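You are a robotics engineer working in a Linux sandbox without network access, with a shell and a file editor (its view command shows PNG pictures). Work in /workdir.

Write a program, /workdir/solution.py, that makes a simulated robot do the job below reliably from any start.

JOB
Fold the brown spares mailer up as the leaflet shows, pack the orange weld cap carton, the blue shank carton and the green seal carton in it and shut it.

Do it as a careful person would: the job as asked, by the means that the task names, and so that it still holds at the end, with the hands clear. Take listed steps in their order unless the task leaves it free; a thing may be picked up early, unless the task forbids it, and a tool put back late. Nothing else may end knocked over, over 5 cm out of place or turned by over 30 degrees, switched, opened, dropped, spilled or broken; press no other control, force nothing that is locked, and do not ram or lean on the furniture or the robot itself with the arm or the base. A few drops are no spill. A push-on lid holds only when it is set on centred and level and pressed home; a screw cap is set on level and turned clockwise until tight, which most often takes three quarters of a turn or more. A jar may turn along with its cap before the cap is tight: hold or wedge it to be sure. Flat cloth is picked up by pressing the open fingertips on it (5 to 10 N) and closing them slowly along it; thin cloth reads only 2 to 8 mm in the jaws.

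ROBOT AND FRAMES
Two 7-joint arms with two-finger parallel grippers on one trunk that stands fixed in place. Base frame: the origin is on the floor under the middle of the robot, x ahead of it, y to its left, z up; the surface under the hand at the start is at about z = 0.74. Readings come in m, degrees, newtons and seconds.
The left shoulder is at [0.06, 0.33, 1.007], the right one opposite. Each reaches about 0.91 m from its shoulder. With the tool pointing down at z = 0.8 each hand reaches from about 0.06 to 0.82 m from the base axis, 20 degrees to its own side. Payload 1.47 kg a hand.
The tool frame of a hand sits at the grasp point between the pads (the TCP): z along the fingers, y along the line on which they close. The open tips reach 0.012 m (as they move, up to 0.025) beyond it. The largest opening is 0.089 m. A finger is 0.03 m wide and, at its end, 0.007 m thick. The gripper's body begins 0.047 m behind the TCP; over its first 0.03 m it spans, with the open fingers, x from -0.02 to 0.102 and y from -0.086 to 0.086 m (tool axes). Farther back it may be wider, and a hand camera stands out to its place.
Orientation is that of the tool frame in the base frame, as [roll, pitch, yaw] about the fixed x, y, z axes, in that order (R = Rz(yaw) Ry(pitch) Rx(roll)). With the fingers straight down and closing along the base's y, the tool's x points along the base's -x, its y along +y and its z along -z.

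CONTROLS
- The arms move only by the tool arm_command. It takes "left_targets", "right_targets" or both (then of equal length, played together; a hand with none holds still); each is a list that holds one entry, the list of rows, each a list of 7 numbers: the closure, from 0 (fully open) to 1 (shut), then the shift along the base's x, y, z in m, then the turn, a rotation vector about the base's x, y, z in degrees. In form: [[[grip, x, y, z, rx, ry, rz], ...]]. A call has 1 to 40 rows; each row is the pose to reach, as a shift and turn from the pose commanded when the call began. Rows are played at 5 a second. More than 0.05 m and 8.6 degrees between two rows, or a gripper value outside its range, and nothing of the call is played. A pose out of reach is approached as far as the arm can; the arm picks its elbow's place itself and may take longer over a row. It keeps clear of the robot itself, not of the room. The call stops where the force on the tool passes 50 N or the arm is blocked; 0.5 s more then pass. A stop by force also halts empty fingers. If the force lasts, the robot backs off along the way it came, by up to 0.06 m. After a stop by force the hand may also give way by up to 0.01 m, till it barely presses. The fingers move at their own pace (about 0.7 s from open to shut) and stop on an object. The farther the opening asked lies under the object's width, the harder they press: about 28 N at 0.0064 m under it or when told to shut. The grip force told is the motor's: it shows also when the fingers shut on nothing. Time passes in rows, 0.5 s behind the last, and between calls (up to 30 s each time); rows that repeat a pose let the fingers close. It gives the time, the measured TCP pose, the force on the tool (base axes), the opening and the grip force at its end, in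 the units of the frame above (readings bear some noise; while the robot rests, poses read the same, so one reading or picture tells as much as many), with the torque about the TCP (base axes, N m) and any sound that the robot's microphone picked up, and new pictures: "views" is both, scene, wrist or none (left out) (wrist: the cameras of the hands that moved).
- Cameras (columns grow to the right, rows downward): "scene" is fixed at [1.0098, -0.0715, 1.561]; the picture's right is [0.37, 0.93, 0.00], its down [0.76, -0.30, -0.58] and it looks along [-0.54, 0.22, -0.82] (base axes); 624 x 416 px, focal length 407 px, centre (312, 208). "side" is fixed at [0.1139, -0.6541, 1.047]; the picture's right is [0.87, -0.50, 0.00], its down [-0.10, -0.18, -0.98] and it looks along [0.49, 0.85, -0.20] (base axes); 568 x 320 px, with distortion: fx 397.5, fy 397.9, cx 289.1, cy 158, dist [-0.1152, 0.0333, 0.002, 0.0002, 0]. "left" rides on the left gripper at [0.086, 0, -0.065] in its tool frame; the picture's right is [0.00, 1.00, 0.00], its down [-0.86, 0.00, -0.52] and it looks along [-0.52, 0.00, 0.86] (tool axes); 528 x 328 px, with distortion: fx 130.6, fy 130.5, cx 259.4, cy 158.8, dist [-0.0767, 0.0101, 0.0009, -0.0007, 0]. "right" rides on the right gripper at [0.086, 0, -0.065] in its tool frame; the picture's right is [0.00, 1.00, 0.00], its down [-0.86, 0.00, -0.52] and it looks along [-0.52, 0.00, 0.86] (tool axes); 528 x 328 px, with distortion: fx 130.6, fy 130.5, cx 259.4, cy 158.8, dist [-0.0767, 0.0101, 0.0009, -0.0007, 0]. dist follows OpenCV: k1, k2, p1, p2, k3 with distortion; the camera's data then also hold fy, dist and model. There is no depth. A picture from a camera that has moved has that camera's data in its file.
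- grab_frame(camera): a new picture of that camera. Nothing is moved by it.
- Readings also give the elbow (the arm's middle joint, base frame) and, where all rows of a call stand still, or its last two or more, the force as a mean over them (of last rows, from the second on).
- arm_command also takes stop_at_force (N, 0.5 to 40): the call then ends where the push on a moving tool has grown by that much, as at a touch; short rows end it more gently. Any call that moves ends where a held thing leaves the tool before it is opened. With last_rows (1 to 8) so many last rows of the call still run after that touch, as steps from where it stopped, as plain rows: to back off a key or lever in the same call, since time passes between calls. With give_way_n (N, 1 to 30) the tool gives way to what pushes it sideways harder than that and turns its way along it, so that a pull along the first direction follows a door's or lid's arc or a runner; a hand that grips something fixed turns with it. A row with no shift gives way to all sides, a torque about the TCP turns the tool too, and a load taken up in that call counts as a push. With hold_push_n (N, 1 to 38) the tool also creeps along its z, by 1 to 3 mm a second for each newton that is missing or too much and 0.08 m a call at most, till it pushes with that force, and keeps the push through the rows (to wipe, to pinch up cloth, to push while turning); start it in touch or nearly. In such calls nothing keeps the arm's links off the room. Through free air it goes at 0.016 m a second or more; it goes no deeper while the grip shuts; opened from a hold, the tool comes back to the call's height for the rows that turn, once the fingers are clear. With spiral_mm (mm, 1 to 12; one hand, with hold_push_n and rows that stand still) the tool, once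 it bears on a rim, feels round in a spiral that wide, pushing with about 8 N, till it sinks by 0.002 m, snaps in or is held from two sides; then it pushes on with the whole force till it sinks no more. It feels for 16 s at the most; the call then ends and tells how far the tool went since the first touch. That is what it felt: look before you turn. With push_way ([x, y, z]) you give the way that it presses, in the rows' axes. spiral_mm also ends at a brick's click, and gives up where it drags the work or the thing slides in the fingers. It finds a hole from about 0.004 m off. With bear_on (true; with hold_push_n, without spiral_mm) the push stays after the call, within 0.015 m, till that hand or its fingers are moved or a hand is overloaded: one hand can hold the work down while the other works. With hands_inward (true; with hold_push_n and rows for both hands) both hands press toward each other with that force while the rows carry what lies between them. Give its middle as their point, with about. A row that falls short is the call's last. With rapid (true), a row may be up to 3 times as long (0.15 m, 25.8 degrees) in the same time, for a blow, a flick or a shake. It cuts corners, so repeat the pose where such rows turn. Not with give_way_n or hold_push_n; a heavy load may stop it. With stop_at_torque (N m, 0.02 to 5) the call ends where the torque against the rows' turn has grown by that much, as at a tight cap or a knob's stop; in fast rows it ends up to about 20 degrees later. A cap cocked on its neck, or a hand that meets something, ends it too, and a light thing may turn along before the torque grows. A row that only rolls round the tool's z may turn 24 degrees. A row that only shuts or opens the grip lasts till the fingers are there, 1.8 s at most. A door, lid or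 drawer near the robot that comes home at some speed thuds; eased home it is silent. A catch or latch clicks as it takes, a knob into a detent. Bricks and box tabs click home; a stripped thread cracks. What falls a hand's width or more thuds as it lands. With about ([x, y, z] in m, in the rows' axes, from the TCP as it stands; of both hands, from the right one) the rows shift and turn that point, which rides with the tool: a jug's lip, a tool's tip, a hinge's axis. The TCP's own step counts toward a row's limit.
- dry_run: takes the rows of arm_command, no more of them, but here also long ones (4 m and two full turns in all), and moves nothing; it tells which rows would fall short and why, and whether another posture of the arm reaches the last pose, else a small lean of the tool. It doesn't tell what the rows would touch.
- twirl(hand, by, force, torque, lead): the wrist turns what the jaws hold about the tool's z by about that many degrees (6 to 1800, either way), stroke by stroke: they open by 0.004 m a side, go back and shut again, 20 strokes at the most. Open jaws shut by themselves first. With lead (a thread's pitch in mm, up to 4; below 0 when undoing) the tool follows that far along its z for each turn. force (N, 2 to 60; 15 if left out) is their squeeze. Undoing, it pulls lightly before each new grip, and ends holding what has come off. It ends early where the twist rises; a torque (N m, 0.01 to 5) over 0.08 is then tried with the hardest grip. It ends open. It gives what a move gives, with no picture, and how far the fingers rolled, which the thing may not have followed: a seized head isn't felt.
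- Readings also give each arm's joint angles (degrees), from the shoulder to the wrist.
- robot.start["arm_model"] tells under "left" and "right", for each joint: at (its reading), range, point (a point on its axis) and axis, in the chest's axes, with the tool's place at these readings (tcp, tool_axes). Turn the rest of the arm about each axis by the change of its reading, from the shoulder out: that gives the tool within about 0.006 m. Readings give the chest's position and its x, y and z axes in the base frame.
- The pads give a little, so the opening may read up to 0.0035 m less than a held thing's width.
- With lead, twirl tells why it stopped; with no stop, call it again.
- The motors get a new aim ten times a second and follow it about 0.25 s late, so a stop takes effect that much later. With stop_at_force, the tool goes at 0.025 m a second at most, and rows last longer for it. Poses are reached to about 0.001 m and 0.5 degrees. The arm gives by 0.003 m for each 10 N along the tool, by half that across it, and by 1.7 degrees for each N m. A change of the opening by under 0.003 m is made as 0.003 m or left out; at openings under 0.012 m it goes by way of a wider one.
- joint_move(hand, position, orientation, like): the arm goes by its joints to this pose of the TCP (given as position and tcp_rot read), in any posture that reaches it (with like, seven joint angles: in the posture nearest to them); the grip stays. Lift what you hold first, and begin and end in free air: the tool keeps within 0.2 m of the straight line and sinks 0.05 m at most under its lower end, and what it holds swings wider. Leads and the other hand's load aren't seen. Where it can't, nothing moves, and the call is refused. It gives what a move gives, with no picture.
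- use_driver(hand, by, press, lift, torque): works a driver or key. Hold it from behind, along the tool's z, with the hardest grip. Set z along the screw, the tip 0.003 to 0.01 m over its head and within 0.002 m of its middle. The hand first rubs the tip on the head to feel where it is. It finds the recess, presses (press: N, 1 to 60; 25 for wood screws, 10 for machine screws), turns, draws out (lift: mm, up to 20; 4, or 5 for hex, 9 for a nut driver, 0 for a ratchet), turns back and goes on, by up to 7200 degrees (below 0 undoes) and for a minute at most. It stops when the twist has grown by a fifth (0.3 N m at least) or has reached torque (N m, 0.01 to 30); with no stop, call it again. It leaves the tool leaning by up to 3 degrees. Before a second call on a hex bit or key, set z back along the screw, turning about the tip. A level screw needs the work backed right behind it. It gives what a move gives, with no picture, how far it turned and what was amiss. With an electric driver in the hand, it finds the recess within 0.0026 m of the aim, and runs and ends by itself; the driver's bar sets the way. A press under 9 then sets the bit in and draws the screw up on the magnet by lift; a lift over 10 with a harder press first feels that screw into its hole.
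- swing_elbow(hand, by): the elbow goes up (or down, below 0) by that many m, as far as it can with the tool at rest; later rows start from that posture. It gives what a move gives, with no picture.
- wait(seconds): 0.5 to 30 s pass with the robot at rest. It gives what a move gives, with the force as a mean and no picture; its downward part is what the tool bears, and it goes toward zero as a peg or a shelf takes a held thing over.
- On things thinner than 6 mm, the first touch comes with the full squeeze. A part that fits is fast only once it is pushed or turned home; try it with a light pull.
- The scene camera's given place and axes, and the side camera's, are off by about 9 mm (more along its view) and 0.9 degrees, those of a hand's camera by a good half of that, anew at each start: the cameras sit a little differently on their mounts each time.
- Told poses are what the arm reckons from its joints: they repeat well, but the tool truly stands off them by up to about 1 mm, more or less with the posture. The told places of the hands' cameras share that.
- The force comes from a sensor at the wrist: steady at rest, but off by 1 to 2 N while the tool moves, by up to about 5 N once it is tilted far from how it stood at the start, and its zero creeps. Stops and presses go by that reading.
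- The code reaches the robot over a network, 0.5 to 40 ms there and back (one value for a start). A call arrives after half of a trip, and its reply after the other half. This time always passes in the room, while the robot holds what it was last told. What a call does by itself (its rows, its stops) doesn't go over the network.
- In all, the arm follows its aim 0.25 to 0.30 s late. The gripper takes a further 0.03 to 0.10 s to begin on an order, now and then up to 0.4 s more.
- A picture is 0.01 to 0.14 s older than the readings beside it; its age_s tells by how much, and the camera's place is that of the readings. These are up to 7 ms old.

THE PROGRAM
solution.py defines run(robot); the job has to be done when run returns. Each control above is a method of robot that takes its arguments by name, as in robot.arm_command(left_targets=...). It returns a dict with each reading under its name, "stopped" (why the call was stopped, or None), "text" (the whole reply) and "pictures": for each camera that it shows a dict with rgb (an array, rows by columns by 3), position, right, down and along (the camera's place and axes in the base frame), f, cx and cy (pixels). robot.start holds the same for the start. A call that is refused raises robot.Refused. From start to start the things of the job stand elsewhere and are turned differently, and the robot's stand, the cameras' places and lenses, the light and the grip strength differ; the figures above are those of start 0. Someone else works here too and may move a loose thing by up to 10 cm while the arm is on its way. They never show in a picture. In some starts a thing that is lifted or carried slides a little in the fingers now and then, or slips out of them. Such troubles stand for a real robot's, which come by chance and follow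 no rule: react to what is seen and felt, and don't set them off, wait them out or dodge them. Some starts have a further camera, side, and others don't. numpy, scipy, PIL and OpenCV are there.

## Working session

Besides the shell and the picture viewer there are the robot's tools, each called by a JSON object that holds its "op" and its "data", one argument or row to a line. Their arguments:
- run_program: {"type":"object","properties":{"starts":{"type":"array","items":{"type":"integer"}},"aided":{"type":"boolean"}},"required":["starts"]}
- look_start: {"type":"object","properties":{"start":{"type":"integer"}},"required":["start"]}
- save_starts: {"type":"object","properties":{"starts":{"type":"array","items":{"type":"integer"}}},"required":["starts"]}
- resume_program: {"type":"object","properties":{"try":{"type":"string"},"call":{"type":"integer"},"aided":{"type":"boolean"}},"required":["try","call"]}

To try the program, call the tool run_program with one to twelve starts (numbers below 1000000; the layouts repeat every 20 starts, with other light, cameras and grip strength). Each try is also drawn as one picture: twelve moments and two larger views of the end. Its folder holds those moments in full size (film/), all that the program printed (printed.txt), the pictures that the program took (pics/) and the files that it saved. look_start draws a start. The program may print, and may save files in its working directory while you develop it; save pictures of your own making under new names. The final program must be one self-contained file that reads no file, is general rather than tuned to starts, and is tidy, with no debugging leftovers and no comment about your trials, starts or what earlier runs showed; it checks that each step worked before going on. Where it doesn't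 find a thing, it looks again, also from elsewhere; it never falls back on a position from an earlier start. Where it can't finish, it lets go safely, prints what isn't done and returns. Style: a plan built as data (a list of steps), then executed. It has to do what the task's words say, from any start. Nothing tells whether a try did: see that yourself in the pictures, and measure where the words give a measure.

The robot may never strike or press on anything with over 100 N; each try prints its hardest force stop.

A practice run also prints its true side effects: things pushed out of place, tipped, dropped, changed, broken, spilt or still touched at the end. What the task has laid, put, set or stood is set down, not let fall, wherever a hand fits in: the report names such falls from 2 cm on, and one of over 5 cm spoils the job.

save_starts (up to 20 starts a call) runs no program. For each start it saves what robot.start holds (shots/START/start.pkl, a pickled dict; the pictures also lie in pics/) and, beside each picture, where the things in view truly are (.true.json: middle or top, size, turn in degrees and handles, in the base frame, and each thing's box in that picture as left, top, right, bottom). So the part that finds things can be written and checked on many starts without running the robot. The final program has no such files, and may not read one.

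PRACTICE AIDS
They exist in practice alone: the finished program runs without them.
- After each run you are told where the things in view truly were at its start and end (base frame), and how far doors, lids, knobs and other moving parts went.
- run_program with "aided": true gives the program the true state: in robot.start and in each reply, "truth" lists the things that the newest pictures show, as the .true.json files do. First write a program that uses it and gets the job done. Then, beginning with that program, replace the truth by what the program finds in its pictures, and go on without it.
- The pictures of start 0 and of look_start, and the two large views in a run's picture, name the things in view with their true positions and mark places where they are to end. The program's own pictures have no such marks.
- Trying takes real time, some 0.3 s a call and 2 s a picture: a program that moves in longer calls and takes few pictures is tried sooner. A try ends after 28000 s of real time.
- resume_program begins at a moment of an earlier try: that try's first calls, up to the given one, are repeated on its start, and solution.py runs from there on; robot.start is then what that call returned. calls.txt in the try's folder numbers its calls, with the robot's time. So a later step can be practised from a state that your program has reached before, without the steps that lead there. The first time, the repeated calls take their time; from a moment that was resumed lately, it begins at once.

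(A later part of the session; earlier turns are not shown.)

{"op": "run_program", "data": {
  "starts": [8,1,13,19,2,5],
  "aided": true
}}

```text
start 8: the program ran to its end; ended at 835 s after 403 calls; force stops 0; side effects: none; picture: runs/073_start8/film.png
truly, at the start (base frame, m): brown spares mailer middle [0.339, 0.031, 0.741], turned -106.0 degrees; orange weld cap carton middle [0.26, 0.4, 0.753], turned 61.0 degrees; brown spares mailer inside top [0.343, 0.03, 0.743], turned -106.0 degrees; blue shank carton middle [0.33, -0.254, 0.753], turned 153.0 degrees; green seal carton middle [0.405, 0.382, 0.75], turned 154.0 degrees; brown spares mailer right back ear middle [0.382, -0.1, 0.741], turned to 0.0 degrees (shut 90.0, open 0.0); brown spares mailer left inner wall middle [0.388, 0.2, 0.741], turned to 0.0 degrees (shut 90.0, open 0.0); brown spares mailer back wall middle [0.415, 0.009, 0.741], turned to -0.0 degrees (shut 90.0, open 0.0); brown spares mailer right outer wall middle [0.306, -0.083, 0.741], turned to -0.0 degrees (shut 90.0, open 0.0); brown spares mailer right lid wing middle [0.463, -0.11, 0.741], turned to 0.0 degrees (shut 90.0, open 0.0); brown spares mailer right wall top middle [0.297, -0.111, 0.741], turned to 0.0 degrees (shut 90.0, open 0.0); brown spares mailer lid middle [0.49, -0.013, 0.741], turned to -0.0 degrees (shut 90.0, open 0.0); brown spares mailer left wall top middle [0.38, 0.173, 0.741], turned to 0.0 degrees (shut 90.0, open 0.0); brown spares mailer right inner wall middle [0.289, -0.138, 0.741], turned to 0.0 degrees (shut 90.0, open 0.0); brown spares mailer right front ear middle [0.232, -0.056, 0.741], turned to -0.0 degrees (shut 90.0, open 0.0); brown spares mailer front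 wall middle [0.263, 0.053, 0.741], turned to 0.0 degrees (shut 90.0, open 0.0)
truly, at the end (base frame, m): brown spares mailer middle [0.402, 0.023, 0.741], turned -91.0 degrees; orange weld cap carton middle [0.427, 0.057, 0.756], turned -90.0 degrees; brown spares mailer inside top [0.406, 0.023, 0.743], turned -91.0 degrees; blue shank carton middle [0.388, 0.024, 0.756], turned -91.0 degrees; green seal carton middle [0.427, -0.012, 0.753], turned -91.0 degrees; brown spares mailer left wall top middle [0.404, 0.113, 0.792], turned to 91.1 degrees (shut 90.0, open 0.0); brown spares mailer right wall top middle [0.401, -0.067, 0.792], turned to 92.5 degrees (shut 90.0, open 0.0); brown spares mailer left outer wall middle [0.404, 0.117, 0.767], turned to 89.4 degrees (shut 90.0, open 0.0); brown spares mailer right outer wall middle [0.401, -0.07, 0.767], turned to 89.4 degrees (shut 90.0, open 0.0); brown spares mailer left lid wing middle [0.403, 0.106, 0.774], turned to 88.6 degrees (shut 90.0, open 0.0); brown spares mailer right lid wing middle [0.4, -0.059, 0.774], turned to 88.6 degrees (shut 90.0, open 0.0); brown spares mailer left inner wall middle [0.404, 0.11, 0.767], turned to 88.1 degrees (shut 90.0, open 0.0); brown spares mailer right inner wall middle [0.401, -0.063, 0.767], turned to 86.7 degrees (shut 90.0, open 0.0); brown spares mailer left front ear middle [0.373, 0.114, 0.766], turned to 89.4 degrees (shut 90.0, open 0.0); brown spares mailer right back ear middle [0.431, -0.067, 0.765], turned to 89.5 degrees (shut 90.0, open 0.0); brown spares mailer right front ear middle [0.37, -0.066, 0.766], turned to 89.4 degrees (shut 90.0, open 0.0)
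truly, parts that move: brown spares mailer right back ear turns from 90 (shut) to 0 (open) degrees: 0 at the start, -27.1 to 140.1 on the way, 89.5 at the end; brown spares mailer left inner wall turns from 90 (shut) to 0 (open) degrees: 0 at the start, 0 to 109.7 on the way, 88.1 at the end; brown spares mailer back wall turns from 90 (shut) to 0 (open) degrees: -0 at the start, -0 to 147.8 on the way, 91.4 at the end; brown spares mailer right outer wall turns from 90 (shut) to 0 (open) degrees: -0 at the start, -0 to 90.5 on the way, 89.4 at the end; brown spares mailer right lid wing turns from 90 (shut) to 0 (open) degrees: 0 at the start, 0 to 147.4 on the way, 88.6 at the end; brown spares mailer right wall top turns from 90 (shut) to 0 (open) degrees: 0 at the start, -0.1 to 99.3 on the way, 92.5 at the end; brown spares mailer lid turns from 90 (shut) to 0 (open) degrees: -0 at the start, -3.1 to 88.9 on the way, 88.9 at the end; brown spares mailer left wall top turns from 90 (shut) to 0 (open) degrees: 0 at the start, -0.3 to 95.1 on the way, 91.1 at the end

start 1: the program ran to its end; ended at 678 s after 314 calls; force stops 0; side effects: none; picture: runs/073_start1/film.png
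truly, at the start (base frame, m): brown spares mailer middle [0.683, 0.064, 0.741], turned 57.0 degrees; orange weld cap carton middle [0.723, 0.292, 0.753], turned -73.0 degrees; brown spares mailer inside top [0.679, 0.066, 0.743], turned 57.0 degrees; blue shank carton middle [0.488, -0.12, 0.753], turned 30.0 degrees; green seal carton middle [0.585, 0.33, 0.75], turned 127.0 degrees; brown spares mailer left inner wall middle [0.588, -0.085, 0.741], turned to 0.0 degrees (shut 90.0, open 0.0); brown spares mailer tuck flap middle [0.488, 0.189, 0.741], turned to -0.0 degrees (shut 90.0, open 0.0); brown spares mailer left wall top middle [0.603, -0.061, 0.741], turned to 0.0 degrees (shut 90.0, open 0.0); brown spares mailer left back ear middle [0.556, 0.01, 0.741], turned to 0.0 degrees (shut 90.0, open 0.0); brown spares mailer left outer wall middle [0.619, -0.037, 0.741], turned to -0.0 degrees (shut 90.0, open 0.0); brown spares mailer right lid wing middle [0.603, 0.234, 0.741], turned to 0.0 degrees (shut 90.0, open 0.0); brown spares mailer left lid wing middle [0.495, 0.065, 0.741], turned to 0.0 degrees (shut 90.0, open 0.0); brown spares mailer lid middle [0.55, 0.149, 0.741], turned to -0.0 degrees (shut 90.0, open 0.0); brown spares mailer left front ear middle [0.688, -0.074, 0.741], turned to -0.0 degrees (shut 90.0, open 0.0); brown spares mailer back wall middle [0.616, 0.107, 0.741], turned to -0.0 degrees (shut 90.0, open 0.0); brown spares mailer right back ear middle [0.678, 0.201, 0.741], turned to 0.0 degrees (shut 90.0, open 0.0)
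truly, at the end (base frame, m): brown spares mailer middle [0.493, 0.041, 0.741], turned -92.0 degrees; orange weld cap carton middle [0.581, 0.44, 0.753], turned 0.0 degrees; brown spares mailer inside top [0.497, 0.041, 0.743], turned -92.0 degrees; blue shank carton middle [0.48, -0.28, 0.753], turned 0.0 degrees; green seal carton middle [0.581, 0.341, 0.75], turned 0.0 degrees; brown spares mailer left inner wall middle [0.497, 0.153, 0.796], turned to 65.0 degrees (shut 90.0, open 0.0); brown spares mailer left wall top middle [0.497, 0.173, 0.779], turned to 39.6 degrees (shut 90.0, open 0.0); brown spares mailer right lid wing middle [0.554, -0.062, 0.846], turned to 0.0 degrees (shut 90.0, open 0.0); brown spares mailer left lid wing middle [0.56, 0.139, 0.846], turned to 0.2 degrees (shut 90.0, open 0.0); brown spares mailer left outer wall middle [0.497, 0.153, 0.758], turned to 41.1 degrees (shut 90.0, open 0.0); brown spares mailer right inner wall middle [0.487, -0.135, 0.743], turned to 0.3 degrees (shut 90.0, open 0.0); brown spares mailer right wall top middle [0.488, -0.107, 0.742], turned to 0.6 degrees (shut 90.0, open 0.0); brown spares mailer left front ear middle [0.464, 0.134, 0.767], turned to 85.0 degrees (shut 90.0, open 0.0); brown spares mailer right back ear middle [0.523, -0.053, 0.768], turned to 83.0 degrees (shut 90.0, open 0.0); brown spares mailer left back ear middle [0.529, 0.134, 0.768], turned to 80.4 degrees (shut 90.0, open 0.0); brown spares mailer right front ear middle [0.458, -0.05, 0.767], turned to 85.6 degrees (shut 90.0, open 0.0)
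truly, parts that move: brown spares mailer left inner wall turns from 90 (shut) to 0 (open) degrees: 0 at the start, 0 to 110.7 on the way, 65 at the end; brown spares mailer tuck flap turns from 90 (shut) to 0 (open) degrees: -0 at the start, -0 to 1.2 on the way, 1.1 at the end; brown spares mailer left wall top turns from 90 (shut) to 0 (open) degrees: 0 at the start, -0.1 to 70.9 on the way, 39.6 at the end; brown spares mailer left back ear turns from 90 (shut) to 0 (open) degrees: 0 at the start, -22.1 to 140.1 on the way, 80.4 at the end; brown spares mailer left outer wall turns from 90 (shut) to 0 (open) degrees: -0 at the start, -0 to 90.7 on the way, 41.1 at the end; brown spares mailer right lid wing turns from 90 (shut) to 0 (open) degrees: 0 at the start, 0 to 0 on the way, 0 at the end; brown spares mailer left lid wing turns from 90 (shut) to 0 (open) degrees: 0 at the start, 0 to 0.2 on the way, 0.2 at the end; brown spares mailer lid turns from 90 (shut) to 0 (open) degrees: -0 at the start, -0 to 1.5 on the way, 0.6 at the end

start 13: the program ran to its end; ended at 881 s after 432 calls; force stops 0; side effects: none; picture: runs/073_start13/film.png
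truly, at the start (base frame, m): brown spares mailer middle [0.488, 0.122, 0.741], turned 69.0 degrees; orange weld cap carton middle [0.359, 0.365, 0.753], turned 163.0 degrees; brown spares mailer inside top [0.485, 0.124, 0.743], turned 69.0 degrees; blue shank carton middle [0.365, -0.078, 0.753], turned -40.0 degrees; green seal carton middle [0.417, 0.435, 0.75], turned 3.0 degrees; brown spares mailer right inner wall middle [0.551, 0.287, 0.741], turned to 0.0 degrees (shut 90.0, open 0.0); brown spares mailer right back ear middle [0.456, 0.256, 0.741], turned to 0.0 degrees (shut 90.0, open 0.0); brown spares mailer right wall top middle [0.541, 0.261, 0.741], turned to 0.0 degrees (shut 90.0, open 0.0); brown spares mailer left inner wall middle [0.426, -0.042, 0.741], turned to 0.0 degrees (shut 90.0, open 0.0); brown spares mailer left wall top middle [0.436, -0.016, 0.741], turned to 0.0 degrees (shut 90.0, open 0.0); brown spares mailer left outer wall middle [0.446, 0.011, 0.741], turned to -0.0 degrees (shut 90.0, open 0.0); brown spares mailer right lid wing middle [0.376, 0.272, 0.741], turned to 0.0 degrees (shut 90.0, open 0.0); brown spares mailer left back ear middle [0.375, 0.044, 0.741], turned to 0.0 degrees (shut 90.0, open 0.0); brown spares mailer right outer wall middle [0.531, 0.234, 0.741], turned to -0.0 degrees (shut 90.0, open 0.0); brown spares mailer left front ear middle [0.521, -0.011, 0.741], turned to -0.0 degrees (shut 90.0, open 0.0); brown spares mailer left lid wing middle [0.305, 0.085, 0.741], turned to 0.0 degrees (shut 90.0, open 0.0)
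truly, at the end (base frame, m): brown spares mailer middle [0.302, -0.263, 0.741], turned 18.0 degrees; orange weld cap carton middle [0.332, -0.083, 0.753], turned 138.0 degrees; brown spares mailer inside top [0.3, -0.259, 0.743], turned 18.0 degrees; blue shank carton middle [0.297, -0.266, 0.756], turned 12.0 degrees; green seal carton middle [0.332, -0.224, 0.753], turned -167.0 degrees; brown spares mailer tuck flap middle [0.277, -0.188, 0.917], turned to 0.7 degrees (shut 90.0, open 0.0); brown spares mailer right lid wing middle [0.377, -0.173, 0.846], turned to 9.5 degrees (shut 90.0, open 0.0); brown spares mailer lid middle [0.282, -0.202, 0.844], turned to -12.6 degrees (shut 90.0, open 0.0); brown spares mailer right wall top middle [0.387, -0.234, 0.792], turned to 92.4 degrees (shut 90.0, open 0.0); brown spares mailer right back ear middle [0.378, -0.205, 0.765], turned to 89.5 degrees (shut 90.0, open 0.0); brown spares mailer back wall middle [0.285, -0.212, 0.767], turned to 91.1 degrees (shut 90.0, open 0.0); brown spares mailer front wall middle [0.319, -0.314, 0.767], turned to 90.5 degrees (shut 90.0, open 0.0); brown spares mailer left lid wing middle [0.185, -0.23, 0.844], turned to -11.2 degrees (shut 90.0, open 0.0); brown spares mailer right inner wall middle [0.384, -0.235, 0.767], turned to 86.8 degrees (shut 90.0, open 0.0); brown spares mailer right outer wall middle [0.39, -0.233, 0.767], turned to 89.5 degrees (shut 90.0, open 0.0); brown spares mailer left front ear middle [0.226, -0.32, 0.765], turned to 89.5 degrees (shut 90.0, open 0.0)
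truly, parts that move: brown spares mailer right inner wall turns from 90 (shut) to 0 (open) degrees: 0 at the start, 0 to 109.8 on the way, 86.8 at the end; brown spares mailer right back ear turns from 90 (shut) to 0 (open) degrees: 0 at the start, -27.5 to 141.9 on the way, 89.5 at the end; brown spares mailer right wall top turns from 90 (shut) to 0 (open) degrees: 0 at the start, -0.1 to 99.2 on the way, 92.4 at the end; brown spares mailer left inner wall turns from 90 (shut) to 0 (open) degrees: 0 at the start, 0 to 109.9 on the way, 88 at the end; brown spares mailer left wall top turns from 90 (shut) to 0 (open) degrees: 0 at the start, -0.2 to 95.8 on the way, 91.2 at the end; brown spares mailer left outer wall turns from 90 (shut) to 0 (open) degrees: -0 at the start, -0 to 90.6 on the way, 89.5 at the end; brown spares mailer right lid wing turns from 90 (shut) to 0 (open) degrees: 0 at the start, 0 to 33.1 on the way, 9.5 at the end; brown spares mailer left back ear turns from 90 (shut) to 0 (open) degrees: 0 at the start, -27.5 to 140.9 on the way, 89.5 at the end

start 19: the program ran to its end; ended at 602 s after 275 calls; force stops 0; side effects: none; picture: runs/073_start19/film.png
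truly, at the start (base frame, m): brown spares mailer middle [0.604, 0.067, 0.741], turned -37.0 degrees; orange weld cap carton middle [0.453, 0.512, 0.753], turned -141.0 degrees; brown spares mailer inside top [0.606, 0.07, 0.743], turned -37.0 degrees; blue shank carton middle [0.511, -0.156, 0.753], turned 178.0 degrees; green seal carton middle [0.553, 0.328, 0.75], turned 93.0 degrees; brown spares mailer front wall middle [0.556, 0.003, 0.741], turned to 0.0 degrees (shut 90.0, open 0.0); brown spares mailer left front ear middle [0.466, 0.073, 0.741], turned to -0.0 degrees (shut 90.0, open 0.0); brown spares mailer right front ear middle [0.647, -0.064, 0.741], turned to -0.0 degrees (shut 90.0, open 0.0); brown spares mailer left outer wall middle [0.509, 0.138, 0.741], turned to -0.0 degrees (shut 90.0, open 0.0); brown spares mailer left wall top middle [0.486, 0.156, 0.741], turned to 0.0 degrees (shut 90.0, open 0.0); brown spares mailer left inner wall middle [0.464, 0.173, 0.741], turned to 0.0 degrees (shut 90.0, open 0.0); brown spares mailer right outer wall middle [0.699, -0.005, 0.741], turned to -0.0 degrees (shut 90.0, open 0.0); brown spares mailer right wall top middle [0.722, -0.023, 0.741], turned to 0.0 degrees (shut 90.0, open 0.0); brown spares mailer right inner wall middle [0.745, -0.04, 0.741], turned to 0.0 degrees (shut 90.0, open 0.0); brown spares mailer left back ear middle [0.561, 0.197, 0.741], turned to 0.0 degrees (shut 90.0, open 0.0); brown spares mailer back wall middle [0.652, 0.13, 0.741], turned to -0.0 degrees (shut 90.0, open 0.0)
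truly, at the end (base frame, m): brown spares mailer middle [0.441, 0.035, 0.741], turned -91.0 degrees; orange weld cap carton middle [0.453, 0.512, 0.753], turned -141.0 degrees; brown spares mailer inside top [0.445, 0.035, 0.743], turned -91.0 degrees; blue shank carton middle [0.506, -0.28, 0.753], turned -180.0 degrees; green seal carton middle [0.553, 0.328, 0.75], turned 93.0 degrees; brown spares mailer left inner wall middle [0.442, 0.145, 0.797], turned to 67.7 degrees (shut 90.0, open 0.0); brown spares mailer left wall top middle [0.442, 0.166, 0.78], turned to 36.1 degrees (shut 90.0, open 0.0); brown spares mailer right lid wing middle [0.504, -0.066, 0.846], turned to 0.0 degrees (shut 90.0, open 0.0); brown spares mailer left lid wing middle [0.505, 0.134, 0.846], turned to 0.2 degrees (shut 90.0, open 0.0); brown spares mailer right inner wall middle [0.439, -0.142, 0.743], turned to 0.3 degrees (shut 90.0, open 0.0); brown spares mailer left outer wall middle [0.442, 0.147, 0.759], turned to 43.0 degrees (shut 90.0, open 0.0); brown spares mailer right wall top middle [0.439, -0.113, 0.742], turned to 0.5 degrees (shut 90.0, open 0.0); brown spares mailer left back ear middle [0.475, 0.128, 0.768], turned to 81.2 degrees (shut 90.0, open 0.0); brown spares mailer right back ear middle [0.473, -0.059, 0.768], turned to 82.6 degrees (shut 90.0, open 0.0); brown spares mailer left front ear middle [0.41, 0.127, 0.766], turned to 85.3 degrees (shut 90.0, open 0.0); brown spares mailer right front ear middle [0.409, -0.056, 0.766], turned to 87.3 degrees (shut 90.0, open 0.0)
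truly, parts that move: brown spares mailer front wall turns from 90 (shut) to 0 (open) degrees: 0 at the start, 0 to 151.6 on the way, 92.6 at the end; brown spares mailer left front ear turns from 90 (shut) to 0 (open) degrees: -0 at the start, -47.7 to 145.6 on the way, 85.3 at the end; brown spares mailer right front ear turns from 90 (shut) to 0 (open) degrees: -0 at the start, -47.7 to 148.3 on the way, 87.3 at the end; brown spares mailer left outer wall turns from 90 (shut) to 0 (open) degrees: -0 at the start, -0 to 90.5 on the way, 43 at the end; brown spares mailer left wall top turns from 90 (shut) to 0 (open) degrees: 0 at the start, -0.2 to 65.4 on the way, 36.1 at the end; brown spares mailer left inner wall turns from 90 (shut) to 0 (open) degrees: 0 at the start, 0 to 114.7 on the way, 67.7 at the end; brown spares mailer right outer wall turns from 90 (shut) to 0 (open) degrees: -0 at the start, -0 to 5.2 on the way, 0.9 at the end; brown spares mailer right wall top turns from 90 (shut) to 0 (open) degrees: 0 at the start, -0.1 to 0.9 on the way, 0.5 at the end

start 2: the program ran to its end; ended at 704 s after 328 calls; force stops 0; side effects: none; picture: runs/073_start2/film.png
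truly, at the start (base frame, m): brown spares mailer middle [0.447, -0.069, 0.741], turned 12.0 degrees; orange weld cap carton middle [0.437, 0.29, 0.753], turned 15.0 degrees; brown spares mailer inside top [0.446, -0.065, 0.743], turned 12.0 degrees; blue shank carton middle [0.358, -0.292, 0.753], turned -35.0 degrees; green seal carton middle [0.378, 0.389, 0.75], turned -87.0 degrees; brown spares mailer tuck flap middle [0.4, 0.158, 0.741], turned to -0.0 degrees (shut 90.0, open 0.0); brown spares mailer right lid wing middle [0.513, 0.107, 0.741], turned to 0.0 degrees (shut 90.0, open 0.0); brown spares mailer lid middle [0.415, 0.086, 0.741], turned to -0.0 degrees (shut 90.0, open 0.0); brown spares mailer left outer wall middle [0.33, -0.093, 0.741], turned to -0.0 degrees (shut 90.0, open 0.0); brown spares mailer left front ear middle [0.352, -0.168, 0.741], turned to -0.0 degrees (shut 90.0, open 0.0); brown spares mailer left wall top middle [0.302, -0.099, 0.741], turned to 0.0 degrees (shut 90.0, open 0.0); brown spares mailer left lid wing middle [0.316, 0.066, 0.741], turned to 0.0 degrees (shut 90.0, open 0.0); brown spares mailer front wall middle [0.463, -0.146, 0.741], turned to 0.0 degrees (shut 90.0, open 0.0); brown spares mailer left inner wall middle [0.275, -0.105, 0.741], turned to 0.0 degrees (shut 90.0, open 0.0); brown spares mailer left back ear middle [0.32, -0.015, 0.741], turned to 0.0 degrees (shut 90.0, open 0.0); brown spares mailer right back ear middle [0.542, 0.031, 0.741], turned to 0.0 degrees (shut 90.0, open 0.0)
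truly, at the end (base frame, m): brown spares mailer middle [0.402, 0.021, 0.741], turned -90.0 degrees; orange weld cap carton middle [0.426, 0.053, 0.756], turned 90.0 degrees; brown spares mailer inside top [0.406, 0.021, 0.743], turned -90.0 degrees; blue shank carton middle [0.388, 0.022, 0.756], turned -91.0 degrees; green seal carton middle [0.425, -0.016, 0.753], turned 89.0 degrees; brown spares mailer left wall top middle [0.403, 0.112, 0.793], turned to 88.6 degrees (shut 90.0, open 0.0); brown spares mailer right wall top middle [0.401, -0.069, 0.792], turned to 92.5 degrees (shut 90.0, open 0.0); brown spares mailer left outer wall middle [0.403, 0.115, 0.767], turned to 89.4 degrees (shut 90.0, open 0.0); brown spares mailer right outer wall middle [0.401, -0.072, 0.767], turned to 89.5 degrees (shut 90.0, open 0.0); brown spares mailer left lid wing middle [0.402, 0.104, 0.772], turned to 88.7 degrees (shut 90.0, open 0.0); brown spares mailer left inner wall middle [0.403, 0.108, 0.768], turned to 90.6 degrees (shut 90.0, open 0.0); brown spares mailer right lid wing middle [0.401, -0.061, 0.772], turned to 88.7 degrees (shut 90.0, open 0.0); brown spares mailer right inner wall middle [0.401, -0.065, 0.767], turned to 86.7 degrees (shut 90.0, open 0.0); brown spares mailer left front ear middle [0.372, 0.112, 0.766], turned to 89.4 degrees (shut 90.0, open 0.0); brown spares mailer left back ear middle [0.433, 0.111, 0.765], turned to 89.5 degrees (shut 90.0, open 0.0); brown spares mailer right back ear middle [0.431, -0.069, 0.765], turned to 89.5 degrees (shut 90.0, open 0.0)
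truly, parts that move: brown spares mailer tuck flap turns from 90 (shut) to 0 (open) degrees: -0 at the start, -0 to 135.7 on the way, 89.2 at the end; brown spares mailer right lid wing turns from 90 (shut) to 0 (open) degrees: 0 at the start, 0 to 149.5 on the way, 88.7 at the end; brown spares mailer lid turns from 90 (shut) to 0 (open) degrees: -0 at the start, -2.7 to 90.4 on the way, 90.3 at the end; brown spares mailer left outer wall turns from 90 (shut) to 0 (open) degrees: -0 at the start, -0 to 90.5 on the way, 89.4 at the end; brown spares mailer left front ear turns from 90 (shut) to 0 (open) degrees: -0 at the start, -52.9 to 146.5 on the way, 89.4 at the end; brown spares mailer left wall top turns from 90 (shut) to 0 (open) degrees: 0 at the start, -0.2 to 90.7 on the way, 88.6 at the end; brown spares mailer left lid wing turns from 90 (shut) to 0 (open) degrees: 0 at the start, -0.4 to 148.5 on the way, 88.7 at the end; brown spares mailer front wall turns from 90 (shut) to 0 (open) degrees: 0 at the start, 0 to 153 on the way, 89 at the end

start 5: the program ran to its end; ended at 756 s after 364 calls; force stops 0; side effects: none; picture: runs/073_start5/film.png
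truly, at the start (base frame, m): brown spares mailer middle [0.615, -0.033, 0.741], turned 107.0 degrees; orange weld cap carton middle [0.584, 0.335, 0.753], turned -104.0 degrees; brown spares mailer inside top [0.611, -0.035, 0.743], turned 107.0 degrees; blue shank carton middle [0.459, -0.318, 0.753], turned 129.0 degrees; green seal carton middle [0.45, 0.229, 0.75], turned -144.0 degrees; brown spares mailer left lid wing middle [0.491, -0.175, 0.741], turned to 0.0 degrees (shut 90.0, open 0.0); brown spares mailer tuck flap middle [0.393, -0.1, 0.741], turned to -0.0 degrees (shut 90.0, open 0.0); brown spares mailer lid middle [0.464, -0.079, 0.741], turned to -0.0 degrees (shut 90.0, open 0.0); brown spares mailer back wall middle [0.538, -0.056, 0.741], turned to -0.0 degrees (shut 90.0, open 0.0); brown spares mailer left back ear middle [0.572, -0.164, 0.741], turned to 0.0 degrees (shut 90.0, open 0.0); brown spares mailer right lid wing middle [0.434, 0.017, 0.741], turned to 0.0 degrees (shut 90.0, open 0.0); brown spares mailer right back ear middle [0.507, 0.053, 0.741], turned to 0.0 degrees (shut 90.0, open 0.0); brown spares mailer left outer wall middle [0.649, -0.148, 0.741], turned to -0.0 degrees (shut 90.0, open 0.0); brown spares mailer left wall top middle [0.657, -0.175, 0.741], turned to 0.0 degrees (shut 90.0, open 0.0); brown spares mailer left inner wall middle [0.665, -0.202, 0.741], turned to 0.0 degrees (shut 90.0, open 0.0); brown spares mailer right outer wall middle [0.581, 0.081, 0.741], turned to -0.0 degrees (shut 90.0, open 0.0)
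truly, at the end (base frame, m): brown spares mailer middle [0.492, 0.019, 0.741], turned -90.0 degrees; orange weld cap carton middle [0.515, 0.052, 0.756], turned 90.0 degrees; brown spares mailer inside top [0.496, 0.019, 0.743], turned -90.0 degrees; blue shank carton middle [0.476, 0.02, 0.756], turned 89.0 degrees; green seal carton middle [0.517, -0.016, 0.753], turned -90.0 degrees; brown spares mailer right wall top middle [0.491, -0.071, 0.792], turned to 92.6 degrees (shut 90.0, open 0.0); brown spares mailer left wall top middle [0.493, 0.11, 0.792], turned to 91.5 degrees (shut 90.0, open 0.0); brown spares mailer right outer wall middle [0.491, -0.074, 0.767], turned to 89.5 degrees (shut 90.0, open 0.0); brown spares mailer left outer wall middle [0.493, 0.113, 0.767], turned to 89.4 degrees (shut 90.0, open 0.0); brown spares mailer right lid wing middle [0.491, -0.063, 0.772], turned to 88.7 degrees (shut 90.0, open 0.0); brown spares mailer left lid wing middle [0.493, 0.102, 0.772], turned to 88.7 degrees (shut 90.0, open 0.0); brown spares mailer right inner wall middle [0.491, -0.067, 0.767], turned to 86.6 degrees (shut 90.0, open 0.0); brown spares mailer left inner wall middle [0.493, 0.106, 0.767], turned to 87.7 degrees (shut 90.0, open 0.0); brown spares mailer right back ear middle [0.521, -0.071, 0.765], turned to 89.5 degrees (shut 90.0, open 0.0); brown spares mailer left front ear middle [0.462, 0.11, 0.766], turned to 89.4 degrees (shut 90.0, open 0.0); brown spares mailer right front ear middle [0.46, -0.07, 0.766], turned to 89.5 degrees (shut 90.0, open 0.0)
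truly, parts that move: brown spares mailer left lid wing turns from 90 (shut) to 0 (open) degrees: 0 at the start, -0.4 to 148.7 on the way, 88.7 at the end; brown spares mailer tuck flap turns from 90 (shut) to 0 (open) degrees: -0 at the start, -0 to 134 on the way, 88.9 at the end; brown spares mailer lid turns from 90 (shut) to 0 (open) degrees: -0 at the start, -2.7 to 90.7 on the way, 90.7 at the end; brown spares mailer back wall turns from 90 (shut) to 0 (open) degrees: -0 at the start, -0 to 146.3 on the way, 91.4 at the end; brown spares mailer left back ear turns from 90 (shut) to 0 (open) degrees: 0 at the start, -23 to 140.8 on the way, 89.5 at the end; brown spares mailer right lid wing turns from 90 (shut) to 0 (open) degrees: 0 at the start, 0 to 148.5 on the way, 88.7 at the end; brown spares mailer right back ear turns from 90 (shut) to 0 (open) degrees: 0 at the start, -23 to 140.8 on the way, 89.5 at the end; brown spares mailer left outer wall turns from 90 (shut) to 0 (open) degrees: -0 at the start, -0 to 90.5 on the way, 89.4 at the end
```

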